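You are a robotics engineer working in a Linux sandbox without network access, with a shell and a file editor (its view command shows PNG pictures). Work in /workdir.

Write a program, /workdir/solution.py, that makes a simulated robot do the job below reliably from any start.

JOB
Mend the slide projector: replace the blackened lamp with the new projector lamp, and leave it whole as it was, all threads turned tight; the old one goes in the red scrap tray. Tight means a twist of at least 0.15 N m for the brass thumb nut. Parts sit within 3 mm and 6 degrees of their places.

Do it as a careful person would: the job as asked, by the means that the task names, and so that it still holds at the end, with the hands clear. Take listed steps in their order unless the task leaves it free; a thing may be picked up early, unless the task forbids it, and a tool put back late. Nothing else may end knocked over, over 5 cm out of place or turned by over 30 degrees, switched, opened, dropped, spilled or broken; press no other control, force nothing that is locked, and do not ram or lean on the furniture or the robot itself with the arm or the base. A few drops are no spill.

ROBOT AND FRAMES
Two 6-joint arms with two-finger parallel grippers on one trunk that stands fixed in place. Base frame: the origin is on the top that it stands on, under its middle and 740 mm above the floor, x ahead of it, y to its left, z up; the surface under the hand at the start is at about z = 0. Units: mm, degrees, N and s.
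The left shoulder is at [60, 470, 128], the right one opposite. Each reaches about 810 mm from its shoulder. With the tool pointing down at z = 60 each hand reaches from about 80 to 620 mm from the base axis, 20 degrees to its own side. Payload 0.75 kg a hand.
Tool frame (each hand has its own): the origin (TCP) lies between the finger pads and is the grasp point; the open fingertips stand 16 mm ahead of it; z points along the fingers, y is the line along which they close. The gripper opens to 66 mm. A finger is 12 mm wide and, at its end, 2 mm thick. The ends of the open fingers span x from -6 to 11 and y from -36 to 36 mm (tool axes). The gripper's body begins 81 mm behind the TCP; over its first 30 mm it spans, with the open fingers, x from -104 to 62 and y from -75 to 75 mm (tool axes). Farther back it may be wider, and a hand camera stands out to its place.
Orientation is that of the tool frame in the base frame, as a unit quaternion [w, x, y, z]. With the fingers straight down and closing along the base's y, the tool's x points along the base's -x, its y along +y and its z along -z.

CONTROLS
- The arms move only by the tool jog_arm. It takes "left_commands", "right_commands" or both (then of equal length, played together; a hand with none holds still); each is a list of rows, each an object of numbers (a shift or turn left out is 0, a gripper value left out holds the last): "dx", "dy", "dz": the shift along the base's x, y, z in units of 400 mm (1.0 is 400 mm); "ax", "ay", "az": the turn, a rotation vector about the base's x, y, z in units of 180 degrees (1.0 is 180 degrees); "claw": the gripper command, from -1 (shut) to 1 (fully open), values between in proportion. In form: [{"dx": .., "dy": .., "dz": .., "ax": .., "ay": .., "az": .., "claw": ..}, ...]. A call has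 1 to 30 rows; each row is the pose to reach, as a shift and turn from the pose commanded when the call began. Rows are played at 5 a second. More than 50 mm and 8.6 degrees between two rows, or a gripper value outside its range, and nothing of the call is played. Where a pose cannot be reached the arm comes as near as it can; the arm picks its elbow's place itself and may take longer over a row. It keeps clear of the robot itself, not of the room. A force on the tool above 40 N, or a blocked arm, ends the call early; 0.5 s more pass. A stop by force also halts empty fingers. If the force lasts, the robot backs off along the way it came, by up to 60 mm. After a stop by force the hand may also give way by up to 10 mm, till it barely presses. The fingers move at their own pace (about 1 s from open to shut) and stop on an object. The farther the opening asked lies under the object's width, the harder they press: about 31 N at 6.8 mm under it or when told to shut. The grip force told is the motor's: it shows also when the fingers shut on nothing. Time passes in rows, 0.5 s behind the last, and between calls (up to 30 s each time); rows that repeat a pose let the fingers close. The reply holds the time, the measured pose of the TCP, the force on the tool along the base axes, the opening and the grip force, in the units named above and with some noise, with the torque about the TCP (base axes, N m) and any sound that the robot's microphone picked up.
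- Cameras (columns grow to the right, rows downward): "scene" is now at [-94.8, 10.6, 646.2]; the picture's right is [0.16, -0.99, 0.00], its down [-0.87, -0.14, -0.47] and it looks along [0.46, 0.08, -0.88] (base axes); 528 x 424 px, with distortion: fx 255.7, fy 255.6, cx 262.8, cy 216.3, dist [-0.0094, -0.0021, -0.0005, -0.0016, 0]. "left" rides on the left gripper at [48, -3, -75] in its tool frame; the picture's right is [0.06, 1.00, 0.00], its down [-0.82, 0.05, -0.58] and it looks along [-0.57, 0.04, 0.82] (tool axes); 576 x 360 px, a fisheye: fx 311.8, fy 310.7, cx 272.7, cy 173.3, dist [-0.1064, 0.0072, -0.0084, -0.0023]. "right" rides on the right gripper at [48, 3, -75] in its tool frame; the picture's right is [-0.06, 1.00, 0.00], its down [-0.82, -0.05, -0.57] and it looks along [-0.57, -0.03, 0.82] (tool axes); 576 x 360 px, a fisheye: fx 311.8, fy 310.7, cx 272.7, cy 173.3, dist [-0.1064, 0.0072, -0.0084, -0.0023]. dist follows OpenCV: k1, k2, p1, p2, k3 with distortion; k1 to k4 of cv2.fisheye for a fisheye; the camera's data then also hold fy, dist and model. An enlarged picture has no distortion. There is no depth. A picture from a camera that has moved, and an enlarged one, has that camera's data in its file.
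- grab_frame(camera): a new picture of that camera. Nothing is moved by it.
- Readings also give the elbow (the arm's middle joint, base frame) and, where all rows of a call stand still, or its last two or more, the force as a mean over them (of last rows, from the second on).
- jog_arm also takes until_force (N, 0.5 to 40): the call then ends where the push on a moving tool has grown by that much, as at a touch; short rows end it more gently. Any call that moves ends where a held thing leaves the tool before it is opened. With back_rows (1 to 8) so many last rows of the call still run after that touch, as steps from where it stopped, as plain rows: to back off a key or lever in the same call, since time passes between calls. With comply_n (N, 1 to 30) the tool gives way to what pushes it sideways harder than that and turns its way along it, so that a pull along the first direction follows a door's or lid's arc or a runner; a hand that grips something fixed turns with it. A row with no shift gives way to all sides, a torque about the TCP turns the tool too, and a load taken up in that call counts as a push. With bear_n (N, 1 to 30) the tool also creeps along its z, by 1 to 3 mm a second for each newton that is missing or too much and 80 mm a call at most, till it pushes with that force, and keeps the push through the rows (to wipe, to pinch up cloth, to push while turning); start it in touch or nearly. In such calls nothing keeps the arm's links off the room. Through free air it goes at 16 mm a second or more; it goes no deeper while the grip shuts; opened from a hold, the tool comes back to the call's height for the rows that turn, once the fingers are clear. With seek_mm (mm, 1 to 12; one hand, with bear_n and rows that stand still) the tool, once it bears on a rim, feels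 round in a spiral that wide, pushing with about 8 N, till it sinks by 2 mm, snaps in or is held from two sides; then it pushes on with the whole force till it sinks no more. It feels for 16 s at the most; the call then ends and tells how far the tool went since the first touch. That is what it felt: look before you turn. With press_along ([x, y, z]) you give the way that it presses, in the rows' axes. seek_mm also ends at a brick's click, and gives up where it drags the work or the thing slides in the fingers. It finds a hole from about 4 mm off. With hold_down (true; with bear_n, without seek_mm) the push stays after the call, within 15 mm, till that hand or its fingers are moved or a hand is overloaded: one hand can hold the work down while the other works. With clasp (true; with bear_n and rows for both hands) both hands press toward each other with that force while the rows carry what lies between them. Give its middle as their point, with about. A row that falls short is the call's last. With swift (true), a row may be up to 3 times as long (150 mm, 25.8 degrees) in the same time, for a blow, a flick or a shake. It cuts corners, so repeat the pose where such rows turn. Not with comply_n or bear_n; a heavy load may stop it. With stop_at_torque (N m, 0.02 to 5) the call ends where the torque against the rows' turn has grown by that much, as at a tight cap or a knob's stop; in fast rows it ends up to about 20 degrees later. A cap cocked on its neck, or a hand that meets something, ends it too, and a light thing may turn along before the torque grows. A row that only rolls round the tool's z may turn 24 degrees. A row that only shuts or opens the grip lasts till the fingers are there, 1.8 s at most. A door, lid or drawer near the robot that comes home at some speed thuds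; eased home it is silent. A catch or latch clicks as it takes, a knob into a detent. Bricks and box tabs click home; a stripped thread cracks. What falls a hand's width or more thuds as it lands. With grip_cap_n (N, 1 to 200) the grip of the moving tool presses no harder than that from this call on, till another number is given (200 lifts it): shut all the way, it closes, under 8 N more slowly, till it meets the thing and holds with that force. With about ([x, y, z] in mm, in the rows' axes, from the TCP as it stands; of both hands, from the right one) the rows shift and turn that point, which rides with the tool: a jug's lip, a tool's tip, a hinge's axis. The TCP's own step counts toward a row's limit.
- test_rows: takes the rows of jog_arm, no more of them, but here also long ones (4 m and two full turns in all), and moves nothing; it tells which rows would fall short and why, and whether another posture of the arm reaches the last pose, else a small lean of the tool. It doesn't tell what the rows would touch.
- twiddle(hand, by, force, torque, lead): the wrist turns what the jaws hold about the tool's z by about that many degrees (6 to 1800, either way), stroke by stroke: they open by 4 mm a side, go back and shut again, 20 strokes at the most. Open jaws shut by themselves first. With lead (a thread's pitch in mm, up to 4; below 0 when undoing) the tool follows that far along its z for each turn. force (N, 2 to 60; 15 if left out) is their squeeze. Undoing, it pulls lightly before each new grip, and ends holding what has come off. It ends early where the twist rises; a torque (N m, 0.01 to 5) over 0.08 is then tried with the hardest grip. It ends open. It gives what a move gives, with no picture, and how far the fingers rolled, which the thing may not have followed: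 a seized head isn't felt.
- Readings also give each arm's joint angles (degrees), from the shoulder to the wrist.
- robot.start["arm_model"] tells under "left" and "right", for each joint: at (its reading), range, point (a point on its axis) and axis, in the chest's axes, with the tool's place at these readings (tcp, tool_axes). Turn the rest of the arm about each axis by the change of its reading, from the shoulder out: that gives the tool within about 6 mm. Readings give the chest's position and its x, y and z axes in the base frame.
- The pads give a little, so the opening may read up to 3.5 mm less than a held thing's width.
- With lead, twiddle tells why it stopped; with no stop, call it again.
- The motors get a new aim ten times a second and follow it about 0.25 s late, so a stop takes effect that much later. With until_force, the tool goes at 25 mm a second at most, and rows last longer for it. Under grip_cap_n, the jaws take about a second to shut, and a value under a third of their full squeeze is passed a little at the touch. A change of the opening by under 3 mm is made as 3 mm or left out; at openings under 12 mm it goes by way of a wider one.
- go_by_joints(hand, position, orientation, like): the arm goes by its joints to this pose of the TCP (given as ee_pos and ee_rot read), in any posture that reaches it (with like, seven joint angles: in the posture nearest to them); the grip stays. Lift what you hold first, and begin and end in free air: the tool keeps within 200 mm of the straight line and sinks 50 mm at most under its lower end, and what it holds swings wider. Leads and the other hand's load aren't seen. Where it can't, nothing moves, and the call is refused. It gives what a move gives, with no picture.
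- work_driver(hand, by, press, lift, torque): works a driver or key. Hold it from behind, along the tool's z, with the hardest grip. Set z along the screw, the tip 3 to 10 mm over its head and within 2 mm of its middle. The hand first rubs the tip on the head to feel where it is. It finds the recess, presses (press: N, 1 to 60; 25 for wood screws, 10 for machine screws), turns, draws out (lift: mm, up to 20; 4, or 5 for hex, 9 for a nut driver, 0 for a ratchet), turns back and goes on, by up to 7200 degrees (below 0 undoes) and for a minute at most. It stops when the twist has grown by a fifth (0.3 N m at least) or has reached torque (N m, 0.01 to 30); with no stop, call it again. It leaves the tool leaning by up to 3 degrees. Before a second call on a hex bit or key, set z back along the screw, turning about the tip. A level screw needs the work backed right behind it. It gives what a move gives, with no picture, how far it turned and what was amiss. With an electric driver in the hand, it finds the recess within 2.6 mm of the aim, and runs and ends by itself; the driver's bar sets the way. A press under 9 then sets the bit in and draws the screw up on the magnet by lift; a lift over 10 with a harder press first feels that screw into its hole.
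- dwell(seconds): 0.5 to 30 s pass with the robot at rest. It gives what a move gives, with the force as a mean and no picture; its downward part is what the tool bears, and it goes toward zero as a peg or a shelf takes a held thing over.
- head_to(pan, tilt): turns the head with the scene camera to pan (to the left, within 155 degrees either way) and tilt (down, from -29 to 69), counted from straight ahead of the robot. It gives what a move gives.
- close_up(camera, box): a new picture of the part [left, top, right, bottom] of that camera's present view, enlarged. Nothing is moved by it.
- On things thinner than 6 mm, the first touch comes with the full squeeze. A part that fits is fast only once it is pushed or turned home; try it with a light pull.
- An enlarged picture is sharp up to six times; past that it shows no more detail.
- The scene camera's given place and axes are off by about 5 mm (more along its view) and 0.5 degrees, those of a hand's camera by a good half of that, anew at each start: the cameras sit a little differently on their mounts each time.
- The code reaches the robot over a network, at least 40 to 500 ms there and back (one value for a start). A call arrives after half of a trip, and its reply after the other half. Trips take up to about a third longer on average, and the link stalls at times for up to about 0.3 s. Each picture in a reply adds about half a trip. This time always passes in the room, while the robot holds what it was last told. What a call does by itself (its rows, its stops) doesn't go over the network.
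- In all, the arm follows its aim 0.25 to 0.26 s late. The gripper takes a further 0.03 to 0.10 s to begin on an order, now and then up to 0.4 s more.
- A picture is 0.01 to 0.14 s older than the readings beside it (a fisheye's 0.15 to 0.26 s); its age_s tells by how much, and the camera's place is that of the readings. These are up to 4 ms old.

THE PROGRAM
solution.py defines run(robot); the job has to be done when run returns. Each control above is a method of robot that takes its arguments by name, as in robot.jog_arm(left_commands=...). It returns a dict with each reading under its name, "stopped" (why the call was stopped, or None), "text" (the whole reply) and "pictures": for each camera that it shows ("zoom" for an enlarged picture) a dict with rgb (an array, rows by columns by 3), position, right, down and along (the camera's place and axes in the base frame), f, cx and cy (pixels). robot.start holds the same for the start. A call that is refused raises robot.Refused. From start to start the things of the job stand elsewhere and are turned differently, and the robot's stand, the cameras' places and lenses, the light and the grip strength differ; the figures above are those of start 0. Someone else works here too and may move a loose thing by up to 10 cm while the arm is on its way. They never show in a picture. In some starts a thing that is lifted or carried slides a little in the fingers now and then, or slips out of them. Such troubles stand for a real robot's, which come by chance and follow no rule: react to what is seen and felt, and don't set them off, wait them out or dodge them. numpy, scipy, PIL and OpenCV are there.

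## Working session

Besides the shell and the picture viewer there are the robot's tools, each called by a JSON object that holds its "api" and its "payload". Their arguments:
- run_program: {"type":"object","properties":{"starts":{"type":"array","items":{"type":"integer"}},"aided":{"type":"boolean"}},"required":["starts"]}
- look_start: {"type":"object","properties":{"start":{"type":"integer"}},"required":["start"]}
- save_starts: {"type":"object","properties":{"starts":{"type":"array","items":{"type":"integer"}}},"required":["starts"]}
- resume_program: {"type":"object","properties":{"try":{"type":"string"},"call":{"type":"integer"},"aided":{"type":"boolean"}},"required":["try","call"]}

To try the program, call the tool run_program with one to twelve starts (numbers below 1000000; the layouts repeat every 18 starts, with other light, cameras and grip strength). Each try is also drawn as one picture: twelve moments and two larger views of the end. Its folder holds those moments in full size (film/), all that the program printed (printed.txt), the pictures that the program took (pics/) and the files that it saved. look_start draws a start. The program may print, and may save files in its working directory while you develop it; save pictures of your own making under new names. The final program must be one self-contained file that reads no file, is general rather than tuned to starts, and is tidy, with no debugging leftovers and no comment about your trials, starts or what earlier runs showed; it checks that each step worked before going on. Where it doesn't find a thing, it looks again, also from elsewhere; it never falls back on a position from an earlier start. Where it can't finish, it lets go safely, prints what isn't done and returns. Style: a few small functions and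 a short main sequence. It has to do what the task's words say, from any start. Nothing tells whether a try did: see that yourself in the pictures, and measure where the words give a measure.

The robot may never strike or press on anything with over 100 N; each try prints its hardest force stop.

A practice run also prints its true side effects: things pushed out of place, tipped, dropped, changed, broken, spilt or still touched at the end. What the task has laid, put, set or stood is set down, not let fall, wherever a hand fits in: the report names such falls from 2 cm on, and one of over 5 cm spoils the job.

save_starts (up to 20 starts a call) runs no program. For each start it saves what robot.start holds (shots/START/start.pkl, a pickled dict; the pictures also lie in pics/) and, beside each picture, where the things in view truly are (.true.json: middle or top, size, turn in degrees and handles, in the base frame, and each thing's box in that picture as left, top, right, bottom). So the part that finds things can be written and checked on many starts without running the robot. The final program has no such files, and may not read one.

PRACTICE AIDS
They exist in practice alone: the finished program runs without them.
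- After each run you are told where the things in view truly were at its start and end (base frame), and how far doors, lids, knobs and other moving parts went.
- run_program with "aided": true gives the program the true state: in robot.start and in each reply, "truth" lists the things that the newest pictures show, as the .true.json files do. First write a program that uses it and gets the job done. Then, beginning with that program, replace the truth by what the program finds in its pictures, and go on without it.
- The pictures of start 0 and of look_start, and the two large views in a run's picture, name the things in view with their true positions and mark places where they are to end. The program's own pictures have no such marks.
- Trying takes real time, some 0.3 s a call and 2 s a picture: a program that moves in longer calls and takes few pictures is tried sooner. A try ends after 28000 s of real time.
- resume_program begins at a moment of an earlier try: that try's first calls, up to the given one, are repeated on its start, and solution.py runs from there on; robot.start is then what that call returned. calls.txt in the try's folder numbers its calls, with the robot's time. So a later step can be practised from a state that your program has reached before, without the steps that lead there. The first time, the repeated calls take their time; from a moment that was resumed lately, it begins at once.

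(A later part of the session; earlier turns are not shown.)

```bash
cd /workdir; cat src/b_fit.py
```

```text
# ---------------------------------------------------------------- shapes, and fitting them to pictures

class Solid:
    """A convex piece. Its sharp edges always show, its blunt ones only as an outline."""

    def __init__(self, pts, tint=None, sharp=40., hides=True, shows=True):
        self.pts = np.asarray(pts, float)
        self.tint, self.hides, self.shows = tint, hides, shows
        hull = ConvexHull(self.pts)
        self.planes = np.unique(hull.equations.round(5) + (0, 0, 0, 0.1), axis=0)
        face, corner = np.nonzero(hull.neighbors > np.arange(len(hull.neighbors))[:, None])
        sides = np.stack([hull.equations[face, :3], hull.equations[hull.neighbors[face, corner], :3]], 1)
        ends = np.stack([hull.simplices[face, (corner + 1) % 3], hull.simplices[face, (corner + 2) % 3]], 1)
        bend = (sides[:, 0] * sides[:, 1]).sum(1)
        real = bend < 0.99999
        self.ends, self.sides = ends[real], sides[real]
        self.sharp = bend[real] < np.cos(np.radians(sharp))
        self.centre = (self.pts.max(0) + self.pts.min(0)) / 2
        self.radius = np.linalg.norm(self.pts - self.centre, axis=1).max()

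    def edges(self, eye):
        facing = np.einsum('nsk,nk->ns', self.sides, eye - self.pts[self.ends[:, 0]]) > 0
        return self.ends[(facing[:, 0] != facing[:, 1]) | (self.sharp & facing[:, 0])]

    def span(self, eye, rays):
        """Where the rays enter and leave the piece, in units of their length."""
        slope = rays @ self.planes[:, :3].T
        with np.errstate(divide='ignore', invalid='ignore'):
            t = -(self.planes[:, :3] @ eye + self.planes[:, 3]) / np.where(slope == 0, 1e-12, slope)
        return np.where(slope < 0, t, -1e9).max(1), np.where(slope >= 0, t, 1e9).min(1)


class Mark:
    """A line on a surface that faces along `normal`: a hole's rim, a slot, a seam."""
    hides, shows, tint = False, True, None

    def __init__(self, pts, normal, closed=True):
        self.pts, self.normal = np.asarray(pts, float), np.asarray(normal, float)
        i = np.arange(len(self.pts) - (not closed))
        self.ends = np.stack([i, (i + 1) % len(self.pts)], 1)

    def edges(self, eye):
        return self.ends[unit(eye - self.pts[self.ends[:, 0]]) @ self.normal > 0.08]


def box(x, y, z, round_=0., **kw):
    corners = np.array([(a, b, c) for a in x for b in y for c in z], float)
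    if not round_:
        return Solid(corners, **kw)
    out = np.sign(corners - corners.mean(0))
    ball = unit([(i, j, 3 - i - j) for i in range(4) for j in range(4 - i)])
    return Solid(((corners - round_ * out)[:, None] + round_ * out[:, None] * ball).reshape(-1, 3), **kw)


def ring(r, h, at=(0, 0), axis='z', n=32):
    a = np.arange(n) * 2 * np.pi / n
    u, v, w = at[0] + r * np.cos(a), at[1] + r * np.sin(a), np.full(n, float(h))
    return np.column_stack({'z': (u, v, w), 'x': (w, u, v), 'y': (u, w, v)}[axis])


def lathe(profile, at=(0, 0), axis='z', n=32, **kw):
    return Solid(np.vstack([ring(r, h, at, axis, n) for r, h in profile]), **kw)


def hidden(things, q, slack=0.8):
    """Which of the points q lie behind a piece of things = [(pieces, pose)], all in the camera's frame."""
    out = np.zeros(len(q), bool)
    far = np.linalg.norm(q, axis=1)
    for pieces, T in things:
        eye, rays = inv(T)[:3, 3], (q / far[:, None]) @ T[:3, :3]
        for s in pieces:
            if s.hides:
                to = s.centre - eye
                near = np.nonzero(~out & (to @ to - (rays @ to) ** 2 < s.radius ** 2))[0]
                if len(near):
                    enter, leave = s.span(eye, rays[near])
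                    out[near[(np.minimum(leave, far[near]) - np.maximum(enter, 0) > slack)]] = True
    return out


def outline(view, things, used, step):
    """Points about `step` pixels apart on the visible edges of the used things.

    Rows: thing, piece, first corner, second corner, way between them, point (3), way ahead (3)."""
    rows = []
    for k in used:
        pieces, T = things[k]
        eye = inv(T)[:3, 3]
        for j, s in enumerate(pieces):
            ends = s.edges(eye) if s.shows else ()
            if not len(ends):
                continue
            a, b = s.pts[ends[:, 0]], s.pts[ends[:, 1]]
            qa, qb = apply(T, a), apply(T, b)
            size = np.linalg.norm(view.pixels(qa) - view.pixels(qb), axis=1)
            size = np.where((qa[:, 2] > 8) & (qb[:, 2] > 8), np.minimum(size, 2000), 0)
            total = np.cumsum(size)
            at = np.arange(step / 2, total[-1], step)
            e = np.searchsorted(total, at)
            t = (1 - (total[e] - at) / size[e])[:, None]
            rows.append(np.column_stack([np.full(len(e), k), np.full(len(e), j), ends[e], t,
                                         a[e] + t * (b[e] - a[e]), unit(b[e] - a[e])]))
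    rows = np.vstack(rows) if rows else np.zeros((0, 11))
    q = placed(rows, [T for _, T in things])
    keep = view.inside(view.pixels(q), 3) & (q[:, 2] > 0.42 * np.linalg.norm(q, axis=1))
    rows, q = rows[keep], q[keep]
    return rows[~hidden(things, q)]


def placed(rows, poses, ahead=0.):
    T = np.asarray(poses)[rows[:, 0].astype(int)]
    return np.einsum('nij,nj->ni', T[:, :3, :3], rows[:, 5:8] + ahead * rows[:, 8:11]) + T[:, :3, 3]


def tones(view):
    """The picture in tones that make edges in shade and in light about equally strong."""
    if not hasattr(view, 'tones'):
        rgb = cv2.GaussianBlur(view.rgb.astype(np.float32), (0, 0), 0.8)
        t = np.log(rgb + 0.25 * np.median(rgb) + 4)
        grey = t.mean(2, keepdims=True)
        view.tones = np.ascontiguousarray(grey + 1.6 * (t - grey))
    return view.tones


def across(view, rows, poses, reach):
    """Pixels and normals of outline points, and the strength of edges up to `reach` pixels to both sides."""
    uv = view.pixels(placed(rows, poses))
    along = unit(view.pixels(placed(rows, poses, 0.2)) - uv)
    normal = along[:, ::-1] * (1, -1)
    s = np.arange(-reach - 2, reach + 3)
    total = 0
    for side in (-2, -1, 0, 1, 2):
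        at = (uv + side * along)[:, None] + s[None, :, None] * normal[:, None]
        total = total + cv2.remap(tones(view), at.astype(np.float32), None, cv2.INTER_LINEAR,
                                  borderMode=cv2.BORDER_REPLICATE) / 5
    return uv, normal, np.linalg.norm(total[:, 2:] - total[:, :-2], axis=2) / 2


EDGE = 0.022        # strength from which a change of tone counts as an edge


def match(view, rows, poses, spread):
    """For each outline point the likeliest edge: its pixel, the normal and a weight."""
    reach = int(2.5 * spread + 2)
    uv, normal, g = across(view, rows, poses, reach)
    mid = g[:, 1:-1]
    s = np.arange(-reach, reach + 1)
    clear = mid ** 2 / (mid ** 2 + (2 * EDGE) ** 2)
    score = np.where((mid >= g[:, :-2]) & (mid > g[:, 2:]) & (mid > EDGE / 2), clear, 0) * np.exp(-0.5 * (s / spread) ** 2)
    best, i = score.argmax(1), np.arange(len(uv))
    lo, top, hi = g[i, best], g[i, best + 1], g[i, best + 2]
    off = s[best] + np.clip(0.5 * (hi - lo) / np.maximum(2 * top - lo - hi, 1e-9), -0.5, 0.5)
    return uv + off[:, None] * normal, normal, np.where(score[i, best] > 0, clear[i, best], 0)


class Fit:
    """Moves the things in one or more views till their edges lie on the pictures' edges.

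    scenes(x) gives for each view its things as [(pieces, pose in the camera's frame)]; x is drawn
    toward 0 with the given spread; `used` tells which things count, the others only hide."""

    def __init__(self, views, scenes, spread, used, x=None, steps=(8, 5, 3, 2, 1.5, 1.5), gap_px=5):
        spread = np.asarray(spread, float)
        prior = np.diag(spread ** -2.) if spread.ndim == 1 else np.linalg.inv(spread)
        self.views, self.scenes = views, scenes
        self.x = np.zeros(len(prior)) if x is None else np.array(x, float)
        self.info = np.zeros_like(prior)
        for px in steps:
            self.rows = [outline(v, s, used, gap_px * (2 if px > 3 else 1)) for v, s in zip(views, scenes(self.x))]
            if sum(map(len, self.rows)) < 6:
                self.off = self.weight = self.thing = np.zeros(0)
                break
            self.found = [match(v, r, [T for _, T in s], px) if len(r) else (np.zeros((0, 2)),) * 2 + (np.zeros(0),)
                          for v, r, s in zip(views, self.rows, scenes(self.x))]
            self.weight = np.concatenate([f[2] for f in self.found])
            self.thing = np.concatenate([r[:, 0] for r in self.rows])
            start, off = self.x, self.misses(self.x)
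            J = np.column_stack([(self.misses(start + d) - off) / 0.01 for d in 0.01 * np.eye(len(start))])
            for _ in range(4):
                self.off = off + J @ (self.x - start)
                w = self.weight / (1 + (self.off / (0.5 * px)) ** 2) / (4 * max(px / 1.5, 1))
                self.info = J.T @ (J * w[:, None])
                self.x = self.x - np.linalg.solve(self.info + prior, J.T @ (w * self.off) + prior @ self.x)
        self.cov = np.linalg.inv(self.info + prior)

    def misses(self, x):
        return np.concatenate([((v.pixels(placed(r, [T for _, T in s])) - f[0]) * f[1]).sum(1)
                               for v, r, s, f in zip(self.views, self.rows, self.scenes(x), self.found)])

    def share(self, thing=None, px=1.2):
        """The part of the outline (of that thing) that lies on an edge."""
        of = self.thing == thing if thing is not None else self.thing >= 0
        return float(np.mean((np.abs(self.off[of]) < px) & (self.weight[of] > 0.15))) if of.sum() >= 6 else 0.


def shifts(view, things, used, reach, most=4):
    """The turns of the camera (about its own x and y) that best slide the outline onto edges."""
    rows = outline(view, things, used, 8)
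    if len(rows) < 6:
        return [np.zeros(3)]
    uv, normal, _ = across(view, rows, [T for _, T in things], 1)
    gx, gy = (cv2.Sobel(tones(view), cv2.CV_32F, i, 1 - i) / 8 for i in (1, 0))
    way = np.round(np.arctan2(normal[:, 1], normal[:, 0]) / np.pi * 8).astype(int) % 8
    score = np.zeros((2 * reach + 1,) * 2, np.float32)
    for k in set(way):
        c, s = np.cos(k * np.pi / 8), np.sin(k * np.pi / 8)
        g = np.maximum(((c * gx + s * gy) ** 2 - 3 * (c * gy - s * gx) ** 2).sum(2), 0).astype(np.float32)
        g = np.pad(cv2.GaussianBlur(cv2.dilate(g / (g + 4 * EDGE ** 2), np.ones((3, 3))), (0, 0), 2.5), reach)
        for u, v in uv[way == k].round().astype(int):
            score += g[v:v + 2 * reach + 1, u:u + 2 * reach + 1]
    v, u = np.nonzero(score >= cv2.dilate(score, np.ones((11, 11))))
    best = np.argsort(-score[v, u])[:most]
    a, b = view.rays(uv.mean(0) + np.column_stack([u[best], v[best]]) - reach), view.rays(uv.mean(0))
    return list(np.degrees(np.cross(a, b)))


# ---------------------------------------------------------------- colours, and finding things by them
# Tints are log(red / green) and log(blue / green), counted from the table's in the same camera.

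TINTS = {'teal': (-0.15, 0.08), 'brass': (0.27, -0.7), 'red': (0.75, 0.), 'blue': (-0.24, 0.55), 'wood': (0.25, -0.15),
         'copper': (0.5, -0.4), 'steel': (0.06, 0.17), 'dark': None}


def hues(view):
    if not hasattr(view, 'hues'):
        t = np.log(cv2.GaussianBlur(view.rgb.astype(np.float32), (0, 0), 1.) + 4)
        view.hues = np.dstack([t[..., 0] - t[..., 1], t[..., 2] - t[..., 1], t[..., 1]])
    return view.hues


def table_hue(view, camera):
    """The commonest colour of what lies in front of the robot."""
    spots = np.mgrid[0:450:8, -400:400:8, 0:1].reshape(3, -1).T
    q = apply(inv(camera), spots)
    uv = view.pixels(q).round().astype(int)
    uv = uv[view.inside(uv) & (q[:, 2] > 50)]
    seen = hues(view)[uv[:, 1], uv[:, 0]]
    seen = seen[seen[:, 2] > np.percentile(seen[:, 2], 80) - 0.6]
    hue = np.median(seen, 0)
    for reach in (0.12, 0.08, 0.05, 0.05):
        hue = np.median(seen[np.linalg.norm(seen[:, :2] - hue[:2], axis=1) < reach], 0)
    return hue


def tinted(view, table, tint):
    """For each pixel, from 0 to 1, how well it shows this tint."""
    off = hues(view) - table.astype(np.float32)
    light = np.clip(2.5 * off[..., 2] + 2.6, 0, 1)
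    if tint == 'dark':
        return 1 - np.clip(2.5 * off[..., 2] + 1.7, 0, 1)
    if tint == 'table':
        return light * np.exp(-0.5 * (off[..., :2] ** 2).sum(2) / 0.05 ** 2)
    want = np.float32(TINTS[tint])
    much = np.clip(off[..., :2] @ want / (want @ want), 0.7, 1.7)
    near = np.exp(-0.5 * ((off[..., :2] - much[..., None] * want) ** 2).sum(2) / (0.02 + 0.2 * norm(want)) ** 2)
    return near * light if tint == 'steel' else near


def paint(view, scene, value=lambda piece: 1):
    """A picture of scene = [(pieces, pose in the camera's frame)], each piece with its value."""
    out = np.zeros((view.h, view.w), np.uint8)
    pieces = [(s, apply(T, s.pts)) for some, T in scene for s in some if isinstance(s, Solid)]
    for s, q in sorted(pieces, key=lambda p: -np.linalg.norm(p[1], axis=1).mean()):
        if q[:, 2].max() > 20:
            cv2.fillConvexPoly(out, cv2.convexHull(np.clip(view.pixels(q), -4000, 4000).round().astype(np.int32)), value(s))
    return out


def on_level(view, camera, uv, z):
    """Where the ray through a pixel is at this height."""
    ray = camera[:3, :3] @ view.rays(np.asarray(uv, float))
    return camera[:3, 3] + ray * (z - camera[2, 3]) / min(ray[2], -0.05)


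def guesses(view, camera, table, thing, parts, others, near, reach, level=0.):
    """Poses of a thing (with its parts, [(pieces, pose on it)]) that suit the colours, as (cover, pose), best first."""
    names = list(TINTS)
    unknown = cv2.dilate(paint(view, others), np.ones((3, 3))) > 0
    maps = {s.tint: None for some, _ in parts for s in some if s.tint}
    maps = {k: np.where(unknown, 0, 2 * tinted(view, table, k) ** 0.5 - 1).astype(np.float32) for k in maps}
    _, _, stats, centres = cv2.connectedComponentsWithStats(np.uint8(maps[thing.tint] > 0.3))
    out = []
    for rest in thing.rests:
        middle = apply(rest, thing.centre)
        period = thing.period if rest[2, 2] ** 2 > 0.5 else 360
        seeds = [(area, on_level(view, camera, uv, middle[2] + level)) for area, uv in zip(stats[1:, 4], centres[1:]) if area > 5]
        seeds = sorted([s for s in seeds if norm((s[1] - near)[:2]) < reach], key=lambda s: -s[0])
        for _, seed in seeds[:5]:
            for yaw in np.arange(0, max(period, 1), 12):
                T = flat(*seed[:2], level, yaw) @ pose(-middle * (1, 1, 0)) @ rest
                drawn = paint(view, [(some, inv(camera) @ T @ at) for some, at in parts],
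                              lambda s: names.index(s.tint) + 1 if s.tint else 99)
                cover, shift = slide(drawn, {names.index(k) + 1: m for k, m in maps.items()})
                way = on_level(view, camera, view.pixels(apply(inv(camera), seed)) + shift, seed[2]) - seed
                out.append((cover, pose(way) @ T))
    return sorted(out, key=lambda g: -g[0])


def slide(drawn, maps):
    """How well, from -1 to 1, a drawing's values can be laid on their maps, and the shift that does it."""
    x, y, w, h = cv2.boundingRect(drawn)
    if w * h < 9 or w * h > drawn.size * 0.9:
        return -1., np.zeros(2)
    r, total, weight = int(0.5 * max(w, h)) + 2, 0, 0
    for value, m in maps.items():
        mask = np.float32(drawn[y:y + h, x:x + w] == value)
        if mask.any():
            window = cv2.getRectSubPix(m, (w + 2 * r, h + 2 * r), (x + (w - 1) / 2, y + (h - 1) / 2))
            total = total + cv2.matchTemplate(window, mask, cv2.TM_CCORR) / mask.sum() ** 0.7
            weight += mask.sum() ** 0.3
    if not weight:
        return -1., np.zeros(2)
    _, best, _, at = cv2.minMaxLoc(total)
    return best / weight, np.array(at, float) - r
```

```bash
cd /workdir; cat src/c_kin.py src/d_shapes.py
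```

```text
# ---------------------------------------------------------------- the arms' geometry

class Chain:
    """An arm's six joints: waist, shoulder, elbow, and a wrist whose three axes meet in a point."""

    def __init__(self, start, side):
        m = start['arm_model'][side]
        self.real = [0, 1, 3, 4, 5, 6]
        at, self.range, point = (np.array(m[k])[self.real] for k in ('at', 'range', 'point'))
        self.sense = np.where([1, 0, 0, 1, 0, 1], -np.sign(m['axis'][0][2]), 1)     # the right arm counts mirrored
        upper = point[2] - point[1]
        self.shoulder = point[1] + (0, 0, round(start['chest position'][2]))
        self.upper, self.fore, self.hand = norm(upper), norm(point[4] - point[2]), norm(m['tcp'] - point[4])
        self.lean = np.degrees(np.arctan2(norm(upper[:2]), upper[2])) * np.sign(upper[0]) - at[1]

    def links(self, q):
        """The tool's pose and the frames of upper arm and forearm; q may hold many sets of angles."""
        waist = spin(2, -q[..., 0])
        upper, fore = waist @ spin(1, q[..., 1] + self.lean), waist @ spin(1, q[..., 1] + q[..., 2])
        upper[..., :3, 3] = self.shoulder
        fore[..., :3, 3] = self.shoulder + self.upper * upper[..., :3, 2]
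        wrist = spin(2, -q[..., 3]) @ spin(1, q[..., 4]) @ spin(2, -q[..., 5])
        return fore @ pose(self.fore * UP) @ wrist @ pose(self.hand * UP), upper, fore

    def tool(self, q):
        return self.links(q)[0]

    def rises(self, q):
        """How far the tool rises for a degree of each joint: the lever of its weight."""
        return (self.tool(q + 0.5 * np.eye(6)) - self.tool(q - 0.5 * np.eye(6)))[:, 2, 3]

    def postures(self, goal):
        """The joint angles, elbow up, that put the tool at goal: none, one or two sets."""
        out = goal[:3, 3] - self.hand * goal[:3, 2] - self.shoulder
        far = norm(out)
        if not 150 < far < self.upper + self.fore:
            return []
        waist, slope = np.degrees([np.arctan2(out[1], out[0]), np.arccos(out[2] / far)])
        up, down = (np.degrees(np.arccos((a * a + far * far - b * b) / (2 * a * far)))
                    for a, b in ((self.upper, self.fore), (self.fore, self.upper)))
        M = (spin(2, waist) @ spin(1, slope + down)).T @ goal
        a, b, c = np.degrees([np.arctan2(M[1, 2], M[0, 2]), np.arccos(np.clip(M[2, 2], -1, 1)), np.arctan2(M[2, 1], -M[2, 0])])
        sets = [np.r_[-waist, slope - up - self.lean, up + down + self.lean, wrap(np.array(w))]
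                for w in ((-a, b, -c), (180 - a, -b, 180 - c))]
        return [q for q in sets if np.all((q >= self.range[:, 0]) & (q <= self.range[:, 1]))]

    def solve(self, goal, near):
        return min(self.postures(goal), key=lambda q: norm(q - near), default=None)

    def near(self, goal, q):
        """The joint angles for a pose close to that of q."""
        at = self.tool(q)
        J = np.array([gap(at, T) for T in self.tool(q + 0.1 * np.eye(6))]).T / 0.1
        for _ in range(2):
            q = q + np.linalg.solve(J.T @ J + 0.003 * np.eye(6), J.T @ gap(self.tool(q), goal))
        return q


# ---------------------------------------------------------------- the things
# The projector's frame has its origin on the table under the lamp, with x toward the lens.
# Every other thing has its origin in the middle of its underside.

Hold = namedtuple('Hold', 'T width')        # the tool's pose in a thing's frame, and what the jaws then span
DOWN = np.diag([-1., 1, -1, 1])             # a tool that points down
TIPS = np.array([2.5, 0, 15.8])             # the middle between the fingertips


class Thing:
    """A thing's shape and handling. T is its pose on what it is `on`: an arm, the projector, or None for the table.

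    seat: its place on the projector; mouths: heights over the seat at which it meets something that it must fit;
    rests: how it can lie about; period: the turn after which it looks the same; bulk: boxes to keep clear of."""

    def __init__(self, name, pieces, tint, period, rests=(np.eye(4),), bulk=None,
                 seat=None, mouths=(), holds=(), side_holds=(), squeeze=20, weight=0.):
        self.name, self.pieces, self.tint, self.period, self.rests = name, pieces, tint, period, rests
        self.seat, self.mouths, self.holds, self.side_holds = seat, mouths, holds, side_holds
        self.squeeze, self.weight = squeeze, weight
        solids = [s for s in pieces if isinstance(s, Solid)]
        self.bulk = bulk or [(s.pts.min(0), s.pts.max(0)) for s in solids]
        self.skin = np.vstack([skin(*b) for b in self.bulk])
        low, high = self.skin.min(0), self.skin.max(0)
        self.centre, self.size = (low + high) / 2, high - low
        self.on, self.T = None, None

    def now(self):
        return self.T if self.on is None else self.on.now() @ self.T

    def middle(self):
        return apply(self.now(), self.centre)


def skin(low, high, step=14):
    """Points on a box."""
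    grid = np.stack(np.meshgrid(*[np.linspace(a, b, int((b - a) / step) + 2) for a, b in zip(low, high)]), -1).reshape(-1, 3)
    return grid[(np.isclose(grid, low) | np.isclose(grid, high)).any(1)]


def from_above(depth, width, yaws, tilts=(0,), tips=TIPS):
    """Holds with the fingertips down to this height of the thing."""
    return [Hold(flat(0, 0, depth + abs(tilt) / 12, yaw) @ DOWN @ spin(1, tilt) @ pose(-tips), width)
            for tilt in tilts for yaw in yaws]


def from_side(places, past=(8, 4), tilts=(0, -20, 20)):
    """Holds across a round thing at (height, width), with the fingertips so far past its axis."""
    return [Hold(flat(0, 0, height) @ spin(1, 90 + tilt) @ spin(2, flip) @ pose(p * UP - TIPS), width)
            for height, width in places for p in past for tilt in tilts for flip in (0, 180)]


def lying(radius, middle):
    return pose(radius * UP) @ spin(1, 90) @ pose(-middle * UP)


def rounded(x, y, r, z):
    corners = np.repeat([(1, 1, 0), (-1, 1, 0), (-1, -1, 0), (1, -1, 0)], 4, 0)
    return corners * (x - r, y - r, 0) + ring(r, z, n=16)


def make_projector():
    posts = [lathe(profile, (0, y), n=16) for y in (-38, 38)
             for profile in ([(5.5, 34), (5.5, 139)], [(2.9, 139), (2.9, 173.5), (2.3, 174.4)])]
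    body = [box((-58.8, 190.8), (-58.8, 58.8), (0, 34), 4, tint='dark'), box((59, 72), (-45, 45), (30, 125), 2.5),
            box((72, 116), (-36, 36), (26, 120), 7.7, tint='teal'), box((62.2, 68), (-74.8, 74.8), (64, 111.7)),
            lathe([(27, 110), (27, 146.2)], (0, 84), 'x', tint='teal'), lathe([(24, 140), (24, 168)], (0, 84), 'x'),
            lathe([(25, 167), (25, 186)], (0, 84), 'x', tint='dark')]
    socket = [lathe([(19, 34), (19, 46)]), Mark(ring(6.3, 44), UP)]
    bulk = [(s.pts.min(0), s.pts.max(0)) for s in body] + [((-6, -44, 34), (6, 44, 174.4))]
    return Thing('projector', body + posts + socket, 'teal', 360, bulk=bulk)


def make_nut(y):
    pieces = [lathe([(11.7, 19.5), (11.7, 31)], tint='brass'), lathe([(6.5, 0), (6.5, 19.6)], tint='brass')]
    return Thing('thumb nut', pieces, 'brass', 0, (np.eye(4), lying(11.7, 20)), seat=flat(0, y, 162), mouths=(12.4,),
                 holds=from_above(13, 23.4, (0,), tips=TIPS * UP), side_holds=from_side([(6, 13)], (3,)))


def make_hood():
    pieces = [box((-47, 47), (-53, 53), (0, 128), tint='teal'), box((-28, 28), (-12, 12), (127, 145.3), 3, tint='dark')]
    tilts = (0, -12, 12, -22, 22, -32, 32)
    return Thing('hood', pieces, 'teal', 180, seat=flat(0, 0, 34), mouths=(107, 15), squeeze=200, weight=1.,
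                 holds=from_above(131.5, 24, (0, 180), tilts) + from_above(131.5, 56, (90, 270), tilts[1:]))


def make_baffle():
    slots = [Mark([(-30, y - 0.9, 1.5), (30, y - 0.9, 1.5), (30, y + 0.9, 1.5), (-30, y + 0.9, 1.5)], UP)
             for y in (-26, -20, -14, 14, 20, 26)]
    pieces = [box((-41, 41), (-47, 47), (0, 1.5), tint='copper'), box((-18, 18), (-6, 6), (0, 17), 2)] + slots
    return Thing('heat baffle', pieces, 'copper', 180, seat=flat(0, 0, 139), mouths=(35.4,), squeeze=200,
                 holds=from_above(5, 12, (0, 180), (0, -12, 12)))


def make_chimney():
    pieces = [lathe([(22, 0), (22, 100)]), Mark(ring(5.5, 100), UP), lathe([(22, 99), (22, 100)], tint='steel', shows=False)]
    return Thing('chimney', pieces, 'steel', 0, (np.eye(4), lying(22, 50)), seat=flat(0, 0, 34), mouths=(84, 12),
                 holds=from_above(80, 44, (70, 110, 250, 290), (0, -12, 12)), side_holds=from_side([(15, 44), (45, 44)]))


def make_lamp(name, dome):
    pieces = [lathe([(3.9, 0), (5.9, 2.8), (5.9, 11.5)], n=16), lathe([(14.4, 11.5), (14.4, 27.7)], tint='brass'),
              lathe([(14.4, 27.7), (16, 32), (16, 73)], hides=dome == 'dark'),
              lathe([(16, 73), (15.2, 80), (10.8, 85), (1, 87.5)], tint=dome)]
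    return Thing(name, pieces, 'brass' if dome == 'dark' else dome, 0, (lying(16, 44), pose(9.5 * UP)),
                 seat=flat(0, 0, 35), mouths=(11,), holds=from_above(62.5, 32, (70, 110, 250, 290)),
                 side_holds=from_side([(40, 32), (34, 32), (46, 32), (20, 28.8), (58, 32), (68, 32)]))


def make_tray():
    pieces = [Solid(np.vstack([rounded(64, 49, 9, 0), rounded(65, 50, 9, 29.5)]), 'red', sharp=100, hides=False),
              Mark(rounded(62, 47, 6, 30), UP)]
    walls = [((-65, -50, 0), (-62, 50, 30)), ((62, -50, 0), (65, 50, 30)), ((-65, -50, 0), (65, -47, 30)), ((-65, 47, 0), (65, 50, 30))]
    return Thing('scrap tray', pieces, 'red', 180, bulk=walls + [((-65, -50, 0), (65, 50, 4))])


def make_board():
    pieces = [box((-55, 55), (-45, 45), (0, 7.6), tint='wood'), box((-15, 15), (-7, 23), (7.6, 20.8), tint='wood'),
              Mark(ring(6.7, 20.8, (0, 8)), UP)]
    return Thing('lamp board', pieces, 'wood', 360)


# ---------------------------------------------------------------- the robot's own shape

FINGER = np.array([(x, y, 15.8) for x in (-0.9, 8.7) for y in (0, 1.8)] + [(x, y, -50) for x in (-24.7, 24.1) for y in (6.5, 23.1)])
FINGERS = [Solid(FINGER * (1, side, 1), sharp=100) for side in (-1, 1)]
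FINGER_ROOMS = [Solid(np.vstack([FINGER + (x, y, 0.6) for x in (-1, 1) for y in (-0.8, 0.8)] + [FINGER[4:] * (1.1, 1, 1.5)]) * (1, side, 1))
                for side in (-1, 1)]
HAND = [((-22, -75, -112), (24, 75, -78)), ((-28, -32, -230), (28, 32, -105)), ((-106, -24, -142), (-20, 24, -92)),
        ((20, -10, -100), (62, 10, -70))]
LINK = [((-45, -40, 0), (45, 40, 310))]
STAND = [((-35, -35, 0), (35, 35, 700)), ((-140, -60, 560), (20, 60, 720))] + [
    ((x0, y - half, 0), (x1, y + half, top)) for y in (-470, 470) for x0, x1, half, top in ((-45, 165, 105, 25), (-150, 125, 65, 170))]
```

```bash
cd /workdir; cat src/e_arm.py dev.py; cat exp_common.py; cat t1.py
```

```text
# ---------------------------------------------------------------- what is believed, and the arms

class Trouble(Exception):
    """A step did not work."""


class Belief:
    """A Gaussian over named groups of numbers, improved by measurements."""

    def __init__(self, **spreads):
        ends = np.cumsum([len(s) for s in spreads.values()])
        self.part = {k: np.arange(e - len(s), e) for (k, s), e in zip(spreads.items(), ends)}
        self.x, self.cov = np.zeros(ends[-1]), np.diag(np.concatenate(list(spreads.values())) ** 2.)

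    def __getitem__(self, name):
        return self.x[self.part[name]]

    def slopes(self, names, f, x):
        at = lambda y: f(*[y[self.part[n]] for n in names])
        value = at(x)
        J = np.zeros((len(value), len(x)))
        for i in np.concatenate([self.part[n] for n in names]):
            J[:, i] = (at(x + 0.01 * (np.arange(len(x)) == i)) - value) / 0.01
        return value, J

    def learn(self, sightings):
        """Each sighting is (names, f, covariance), where f(the named groups) should be zero."""
        x = self.x
        noise = block_diag(*[s[2] for s in sightings])
        for _ in range(3):
            parts = [self.slopes(names, f, x) for names, f, _ in sightings]
            miss, J = np.concatenate([p[0] for p in parts]), np.vstack([p[1] for p in parts])
            gain = np.linalg.solve(J @ self.cov @ J.T + noise, J @ self.cov).T
            x = self.x - gain @ (miss + J @ (self.x - x))
        self.x, self.cov = x, self.cov - gain @ J @ self.cov
        self.cov = (self.cov + self.cov.T) / 2

    def loosen(self, name, spread):
        self.cov[self.part[name], self.part[name]] += np.asarray(spread, float) ** 2


# Joint zeros, joint scales, sag, sag under a load, the arm's foot, the camera's mount.
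ARM_SPREAD = np.r_[1.5, 1.5, 1.5, 3, 3, 3, [0.4] * 6, [0.5] * 6, [0.3] * 6, [2] * 3, [0.3] * 3, [3] * 3, [0.25] * 3]


class Arm:
    """One arm. Poses given to it and told by it are true ones: readings corrected by the belief."""

    def __init__(self, robot, side, belief):
        self.robot, self.side, self.belief = robot, side, belief
        self.chain = Chain(robot.start, side)
        self.play = np.array([0.3, 0.5, 0.55, 0.2, 0.2, 0.35])      # how far friction keeps each joint behind
        self.sag, self.slid = np.zeros(6), np.zeros(6)
        self.load, self.held, self.grip, self.mount = 0., None, None, None
        self.take_in(robot.start)
        self.aim = self.read

    def take_in(self, reply):
        self.reply, s = reply, self.side
        w, x, y, z = reply[s + '_ee_rot']
        self.width, self.force = reply[s + '_gripper_width'], np.array(reply[s + '_force'])
        self.q = np.array(reply[s + '_joint angles'])[self.chain.real] * self.chain.sense
        self.set_reading(pose(reply[s + '_ee_pos'], Rotation.from_quat([x, y, z, w]).as_matrix()))

    def set_reading(self, T):
        self.read, self.q = T, self.chain.near(T, self.q)

    def true(self, q, x=None, load=None):
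        """The tool's true pose at the read joint angles q."""
        x = self.belief[self.side] if x is None else x
        lever = self.chain.rises(q) / np.radians(300)
        bend = x[12:18] + x[18:24] * (self.load if load is None else load)
        q = q + x[:6] + x[6:12] * np.sin(np.radians(q - (60, 0, 90, 0, 90, 0))) + bend * lever
        return nudge(x[24:30]) @ self.chain.tool(q)

    def now(self):
        return self.true(self.q)

    def camera(self, x=None):
        """The camera's true pose in the tool's frame."""
        return self.mount @ nudge((self.belief[self.side] if x is None else x)[30:])

    def joints_for(self, goal, near=None):
        """Joint angles to be read when the tool truly is at goal, or None."""
        q = self.q if near is None else near
        for _ in range(3):
            q = self.chain.solve(moved(self.chain.tool(q), gap(self.true(q), goal)), q)
            if q is None:
                return None
        return q

    def call(self, name, **arguments):
        self.take_in(getattr(self.robot, name)(**arguments))
        return self.reply

    def aimed(self):
        """The joint angles of the commanded pose."""
        return self.chain.near(self.aim, self.q)

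    def rows(self, steps, widths=None, **options):
        """Play shifts and turns of the commanded pose. Returns why the call stopped early, or None."""
        steps = np.asarray(steps, float)
        rows = [dict(zip(('dx', 'dy', 'dz', 'ax', 'ay', 'az'), map(float, np.r_[s[:3] / 400, s[3:] / 180]))) for s in steps]
        for i, width in (widths or {}).items():
            rows[i]['claw'] = float(np.clip(width / 33 - 1, -1, 1))
        stopped = self.call('jog_arm', **{self.side + '_commands': rows}, **options)['stopped']
        self.aim = self.chain.tool(self.q + self.sag) if stopped else moved(self.aim, steps[-1])
        return stopped

    def go(self, goal, pace=30., **options):
        """Straight to goal, `pace` mm a row, allowing for the joints' friction. Returns why it stopped early."""
        start, end = self.q, self.joints_for(goal)
        if end is None:
            raise Trouble('the %s arm does not reach' % self.side)
        moves, sign = np.abs(end - start) > 0.06, np.sign(end - start)
        lead = np.where(moves, self.sag + sign * self.play, self.aimed() - start)
        first, last = self.chain.tool(start + lead), self.chain.tool(end + lead)
        way = gap(first, last)
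        n = int(min(30, max(1, np.ceil(norm(way[:3]) / pace), np.ceil(norm(way[3:]) / 6))))
        stopped = self.rows([gap(self.aim, moved(first, way * (i + 1) / n)) for i in range(n)], **options)
        self.slid = np.where(np.abs(self.q - start) > 0.25, sign, 0)
        return stopped

    def adapt(self):
        """After a move through free air: learn how far the joints that slid trail their aim."""
        miss = np.where(self.slid != 0, self.aimed() - self.q - self.sag - self.slid * self.play, 0)
        self.sag += 0.3 * miss
        self.play = np.clip(self.play + 0.15 * miss * self.slid, 0.08, 1.0)

    def settle(self, goal, within=0.6, tries=5, point=(0, 0, 0)):
        """Go on correcting till that point of the tool is within so many mm of its place."""
        for _ in range(tries):
            if norm((apply(self.now(), point) - apply(goal, point)) * (1, 1, 0.4)) < within:
                break
            self.go(goal)
            self.adapt()

    def swing(self, end):
        """To these joint angles, all joints moving evenly."""
        self.slid = np.where(np.abs(end - self.q) > 1, np.sign(end - self.q), 0)
        end = end + self.sag + self.slid * self.play
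        aim = self.chain.tool(end)
        x, y, z, w = Rotation.from_matrix(aim[:3, :3]).as_quat()
        stopped = self.call('go_by_joints', hand=self.side, position=aim[:3, 3].tolist(), orientation=[w, x, y, z],
                            like=np.insert(end * self.chain.sense, 2, 0).tolist())['stopped']
        if stopped:
            raise Trouble('the %s arm met something on its way' % self.side)
        self.aim = aim
        self.adapt()

    def roll(self, by, rise=0.):
        """Rows that turn the wrist about the tool's z and draw back along it."""
        n, z = int(np.ceil(abs(by) / 23)), self.aim[:3, 2]
        return [np.r_[-z * rise, z * by] * (i + 1) / n for i in range(n)]

    def posture(self, goal):
        q=[q for q in self.chain.postures(goal) if abs(q[3])<100]
        return self.joints_for(goal,q[0]) if q else None

    def jaws(self, width, **options):
        self.rows([np.zeros(6)], {0: width}, **options)

    def picture(self, centre=None, half=None):
        """An enlarged picture round a point of the tool's frame; half is its half width in degrees."""
        lens = View(self.robot.start['pictures'][self.side])
        if self.mount is None:
            self.call('dwell', seconds=0.5)
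            self.mount = inv(self.read) @ View(self.robot.grab_frame(camera=self.side)['pictures'][self.side]).T
        uv = lens.pixels(apply(inv(self.camera()), centre))
        r = np.radians(half) * lens.f[0]
        frame = np.clip(np.r_[uv - r, uv + r], 0, (lens.w, lens.h) * 2)
        view = View(self.robot.close_up(camera=self.side, box=[float(b) for b in frame])['pictures']['zoom'])
        self.set_reading(view.T @ inv(self.mount))
        return view
import json,pickle,glob,os,sys,time
from PIL import Image
for _f in sorted(glob.glob('/workdir/src/[a-y]_*.py')): exec(compile(open(_f).read(),_f,'exec'))
np.set_printoptions(precision=2,suppress=True,linewidth=200)
def loadpic(path):
    path=path.replace('.png','')
    d=json.load(open(path+'.json')); d['rgb']=np.array(Image.open(path+'.png').convert('RGB'))
    return View(d)
def crop(im,box,scale,grid=20):
    if isinstance(im,str): im=np.array(Image.open(im).convert('RGB'))
    l,t,r,b=box
    c=cv2.resize(im[t:b,l:r],None,fx=scale,fy=scale,interpolation=cv2.INTER_CUBIC)
    if grid:
      for x in range((l//grid+1)*grid,r,grid):
        X=int((x-l+.5)*scale); cv2.line(c,(X,0),(X,8),(255,255,0),1); cv2.putText(c,str(x),(X-10,20),0,.35,(255,255,0))
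      for y in range((t//grid+1)*grid,b,grid):
        Y=int((y-t+.5)*scale); cv2.line(c,(0,Y),(8,Y),(255,255,0),1); cv2.putText(c,str(y),(10,Y+4),0,.35,(255,255,0))
    return c
def overlay(view,things,scale=1.5,step=4,gain=1.0,used=None):
    im=cv2.resize(np.clip(view.rgb*gain,0,255).astype(np.uint8),None,fx=scale,fy=scale,interpolation=cv2.INTER_CUBIC)
    rows=outline(view,things,used if used is not None else range(len(things)),step)
    if len(rows):
      uv=view.pixels(placed(rows,[T for _,T in things]))
      cols=[(255,0,255),(255,255,0),(0,255,255),(255,60,60),(80,255,80),(255,255,255)]
      for r,p in zip(rows,uv):
        p=(p+.5)*scale-.5
        cv2.circle(im,(int(p[0]*16),int(p[1]*16)),10,cols[int(r[0])%6],-1,cv2.LINE_AA,4)
    return im
def sheet(ims,out='pics/a.png',cols=3):
    w=max(i.shape[1] for i in ims);h=max(i.shape[0] for i in ims)
    cols=min(cols,len(ims))
    W=np.zeros((h*((len(ims)+cols-1)//cols),w*cols,3),np.uint8)
    for k,i in enumerate(ims): W[h*(k//cols):h*(k//cols)+i.shape[0],w*(k%cols):w*(k%cols)+i.shape[1]]=i
    Image.fromarray(W).save(out)
def hit(view,Tc,uv,axis,val):
    """point where pixel's ray meets plane; Tc = camera pose in object frame"""
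    r=view.rays(np.array(uv,float))@Tc[:3,:3].T
    t=(val-Tc[axis,3])/r[...,axis]
    return Tc[:3,3]+r*t[...,None]
def loadrun(run,tags=None):
    D=pickle.load(open(f'/workdir/runs/{run}/data.pkl','rb')); out=[]
    for d in D:
        if tags and not d['tag'].startswith(tags): continue
        v=View.__new__(View); v.__dict__=d['view']; v.__dict__.pop('tones',None); out.append(dict(d,view=v))
    return out
def truth(i):
    t={}
    for x in json.load(open(glob.glob(f'/workdir/shots/{i}/pics/*scene.true.json')[0]))['things']:
        n=x['name']; k='tray' if 'tray' in n else 'board' if 'board' in n else 'lamp' if n.startswith('new') else 'hood' if 'hood' in n else 'leaflet' if 'leaflet' in n else n
        t[k]=x
    return t

import pickle, builtins
np.set_printoptions(precision=2,suppress=True,linewidth=200)
LOG=open('log.txt','w')
def print(*a): builtins.print(*a,file=LOG,flush=True)
def down(x,y,z,yaw): return flat(x,y,z,yaw)@np.diag([-1.,1,-1,1])
DATA=[]
def save(): pickle.dump(DATA,open('data.pkl','wb'))
def show(a,tag=''):
    r=a.reply;h=a.side
    T=inv(a.X.P())@a.now()
    print(tag,'t',r['time_s'],'P',T[:3,3].round(1),'lean',np.degrees(T[:2,2]).round(1),'j6',round(a.q[5]),'F',r[h+'_force'],'M',r[h+'_ft_torque'],'w',r[h+'_gripper_width'],r[h+'_finger_force'],r['stopped'],[l for l in r['text'].split('\n') if not l.startswith(('left_','right_','chest','head','time_s','left joints','right joints'))])
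class X:
    def __init__(s,robot,state=None):
        s.robot=robot
        if state:
            reply=robot.start; robot.start=state['start']
        if state: s.P0=state['P0']
        else:
            h={t['name']:t for t in robot.start['truth']}['lamp hood']; s.P0=flat(h['centre'][0],h['centre'][1],0,h['yaw'])
        s.b=Belief(left=ARM_SPREAD,right=ARM_SPREAD,proj=np.array([.4,.4,.4]))
        s.arms={k:Arm(robot,k,s.b) for k in('left','right')}
        for a in s.arms.values(): a.X=s
        s.on=[(BODY,np.eye(4)),(HOOD,flat(0,0,34)),(NUT,flat(0,38,162)),(NUT,flat(0,-38,162))]
        if state:
            s.b.x,s.b.cov=state['x'],state['cov']
            for k,a in s.arms.items():
                a.__dict__.update(state['arms'][k]); a.take_in(robot.dwell(seconds=.5))
    def dump(s,name='state'):
        st={k:v for k,v in s.robot.start.items() if k!='pictures'}; st['pictures']={k:dict(p,rgb=np.zeros(p['rgb'].shape[:2]+(0,),np.uint8)) for k,p in s.robot.start['pictures'].items()}
        pickle.dump(dict(start=st,P0=s.P0,x=s.b.x,cov=s.b.cov,arms={k:{n:getattr(a,n) for n in('mount','aim','sag','play','load')} for k,a in s.arms.items()}),open(name+'.pkl','wb')); print('DUMP',name,s.arms['left'].reply['time_s'],s.arms['right'].reply['time_s'])
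    def P(s,x=None):
        x=s.b['proj'] if x is None else x
        return s.P0@flat(x[0],x[1],0,x[2])
    def pic(s,a,tag,centre=(0,0,40),half=27):
        v=a.picture(centre,half)
        DATA.append(dict(tag=tag,view=v.__dict__.copy(),cam=a.now()@a.camera(),mount=a.camera(),P=s.P(),q=a.q,w=a.width,side=a.side,truth=s.truth()))
        return v
    def truth(s): return None
    def scene(s,tag,p,half):
        v=View(s.robot.start['pictures']['scene']); c=apply(inv(v.T),p); uv=v.pixels(c); r=half/c[2]*v.f[0]
        r=s.robot.close_up(camera='scene',box=[float(b) for b in np.clip(np.r_[uv-r,uv+r],0,(v.w,v.h)*2)]); z=View(r['pictures']['zoom'])
        DATA.append(dict(tag=tag,view=z.__dict__.copy(),P=s.P(),side='scene',truth=r.get('truth'),arms={k:(a.now(),a.width) for k,a in s.arms.items()}))
        if r.get('truth'): print(tag,[(t['name'][-9:],t.get('centre'),t['size'],t['yaw'],t.get('tilt')) for t in r['truth'] if not any(k in t['name'] for k in('scrap','leaflet','board','slide'))])
        return z
    def see(s,a,tag,coarse=False,centre=(0,0,40),half=27,learn=True):
        v=s.pic(a,tag,centre,half); q=a.q.copy(); load=a.load
        C=inv(s.P())@a.now()@a.camera()
        sc=lambda x:[[(m,inv(C@nudge(x))@T) for m,T in s.on]+[(fingers(a.width),inv(a.camera()))]]
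        used=range(len(s.on)); best=None
        for sh in (shifts(v,sc(np.zeros(6))[0],used,80) if coarse else [np.zeros(3)]):
            f=Fit([v],sc,[15]*3+[6]*3 if coarse else [3]*3+[1]*3,used,x=np.r_[0,0,0,sh],steps=(10,8,6,4,3,2,1.5,1.5))
            if best is None or f.share()>best.share(): best=f
        print(tag,'seen',best.x,round(best.share(),2))
        M=inv(C@nudge(best.x))
        def miss(x,p):
            d=M@inv(s.P(p))@a.true(q,x,load)@a.camera(x); return np.r_[d[:3,3],rotvec(d)]
        o=((a.side,'proj'),miss,best.cov+np.diag([.15]*3+[.04]*3)**2)
        if learn and best.share()>.5: s.b.learn([o])
        DATA[-1]['cam']=s.P()@inv(M); DATA[-1]['P']=s.P()
        return o
    def calibrate(s,a):
        x0,c0=s.b.x.copy(),s.b.cov.copy(); O=[]
        P=s.P(); base=np.degrees(np.arctan2(*(P[:2,3]-a.chain.shoulder[:2])[::-1]))
        for i,(dyaw,tilt,z) in enumerate([(0,0,290),(80,0,250),(0,30,260),(-80,0,250),(0,0,240)]):
            T=down(*P[:2,3],190,base+dyaw)@nudge([0,0,0,0,-tilt,0])@pose((25,0,190-z))
            q=a.posture(T)
            if q is None: continue
            a.swing(q); O.append(s.see(a,f'cal{i}',i<2))
        s.b.x,s.b.cov=x0,c0; s.b.learn(O)
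        print(s.b[a.side],s.b['proj'])

def undo(x,a,y,verbose=False):
    def at(z,j6):
        T=x.P()@down(0,y,z,0); q=a.posture(T)
        return T@nudge([0,0,0,0,0,-(j6-q[5])])
    a.jaws(33)
    a.swing(a.posture(at(225,-160))); x.see(a,'above')
    a.settle(at(225,-160),1); a.go(at(191,-160),pace=10); z=191
    for k in range(12):
        a.settle(at(z,-160),1.,3)
        if verbose: show(a,'set')
        a.rows([np.zeros(6)]+a.roll(-320,.9),{0:0},grip_cap_n=20)
        if verbose: show(a,' turn')
        if k>=5:
            T=a.now(); aim=a.aim; a.go(moved(T,np.array([0,0,4.,0,0,0]))); show(a,' pull')
            if a.now()[2,3]-T[2,3]>2: break
            a.rows([gap(a.aim,aim)])
        a.rows([np.zeros(6)]+a.roll(320),{0:33}); z+=.9
        if verbose: show(a,' back'); print(a.aimed()-a.q,a.sag,a.play)
    a.go(moved(a.now(),np.array([0,0,40.,0,0,0])),pace=8); show(a,'lifted')
def put(x,a,T,up=270):
    q=a.posture(moved(T,np.array([0,0,up-T[2,3],0,0,0]))); a.swing(q)
    a.go(moved(T,np.array([0,0,12.,0,0,0]))); a.settle(moved(T,np.array([0,0,10.,0,0,0])),1.5,2); show(a,'low')
    for d in (4,0,-3):
        a.go(moved(T,np.array([0,0,d,0,0,0])),pace=2); show(a,'down')
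def tour(x,a,tag,z,views=((0,0,0),(70,0,0),(140,0,0),(40,35,0),(-40,35,0),(-70,0,0),(-140,0,0),(0,0,0)),at=None,back=50):
    P=x.P() if at is None else at; base=np.degrees(np.arctan2(*(P[:2,3]-a.chain.shoulder[:2])[::-1]))
    for i,(dyaw,tilt,dz) in enumerate(views):
        T=down(*P[:2,3],z,base+dyaw)@nudge([0,0,0,0,-tilt,0])@pose((15,0,-back-dz))
        q=a.posture(T)
        if q is None: continue
        a.swing(q)
        if at is None: x.see(a,f'{tag}{i}',centre=(-5,0,50),learn=False)
        else: x.pic(a,f'{tag}{i}',centre=(-5,0,50))
from dev import *
ims=[]
for i in range(18):
    S=pickle.load(open(f'shots/{i}/start.pkl','rb')); v=View(S['pictures']['scene']); t=truth(i); C=v.T
    tab=table_hue(v,C); t0=time.time()
    P=make_projector(); parts=[(P.pieces,np.eye(4))]+[(p.pieces,p.seat) for p in(make_hood(),make_nut(38),make_nut(-38))]
    g=guesses(v,C,tab,P,parts,[],np.array([200,0,0.]),600); known=[(p,inv(C)@g[0][1]@T) for p,T in parts]
    s=f"{i} proj {g[0][0]:.2f} {g[0][1][:2,3]-t['hood']['centre'][:2]} {wrap(yaw_of(g[0][1])-t['hood']['yaw']):.0f}"
    for th,k in((make_tray(),'tray'),(make_lamp('n','blue'),'lamp'),(make_board(),'board')):
        g=guesses(v,C,tab,th,[(th.pieces,np.eye(4))],known,np.array([200,0,0.]),600); tr=t.get(k,t.get('scrap'))
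        T=g[0][1]; known=known+[(th.pieces,inv(C)@T)]
        yaw=yaw_of(T) if k!='lamp' else np.degrees(np.arctan2(T[1,2],T[0,2]))+90
        s+=f" | {k} {g[0][0]:.2f} {(apply(T,th.centre)[:2]-tr.get('centre',tr.get('top'))[:2]).round()} {wrap(yaw-tr['yaw'],180 if k=='tray' else 360):.0f}"
    print(s,round(time.time()-t0,1))
    if i in(2,4,8,10): ims.append(overlay(v,known+[([box(*zip(*b)) for b in STAND if b[1][2]<700],inv(C))],1.6,3,1.1))
sheet(ims,cols=2)
```

```bash
cd /workdir; ls shots/0 shots/0/pics; cat mont.py; python3 mont.py pics/m.png 3 1.15 shots/{0,1,2,3,4,5}/pics/*scene.png; python3 mont.py pics/m2.png 3 1.15 shots/{6,7,8,9,10,11}/pics/*scene.png;  python3 mont.py pics/m3.png 3 1.15 shots/{12,13,14,15,16,17}/pics/*scene.png; nproc; free -g
```

```text
shots/0:
pics
start.pkl

shots/0/pics:
000_left.json
000_left.png
000_left.true.json
000_right.json
000_right.png
000_right.true.json
000_scene.json
000_scene.png
000_scene.true.json
import sys
from PIL import Image
def mont(out,files,cols=3,scale=1):
    ims=[Image.open(f).convert('RGB') for f in files]
    if scale!=1: ims=[i.resize((int(i.width*scale),int(i.height*scale)),Image.LANCZOS) for i in ims]
    w=max(i.width for i in ims);h=max(i.height for i in ims)
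    W=Image.new('RGB',(w*cols,h*((len(ims)+cols-1)//cols)))
    for k,i in enumerate(ims): W.paste(i,(w*(k%cols),h*(k//cols)))
    W.save(out)
if __name__=='__main__':
    mont(sys.argv[1],sys.argv[4:],int(sys.argv[2]),float(sys.argv[3]))
2
               total        used        free      shared  buff/cache   available
Mem:               3           0           3           0           0           3
Swap:              0           0           0
```

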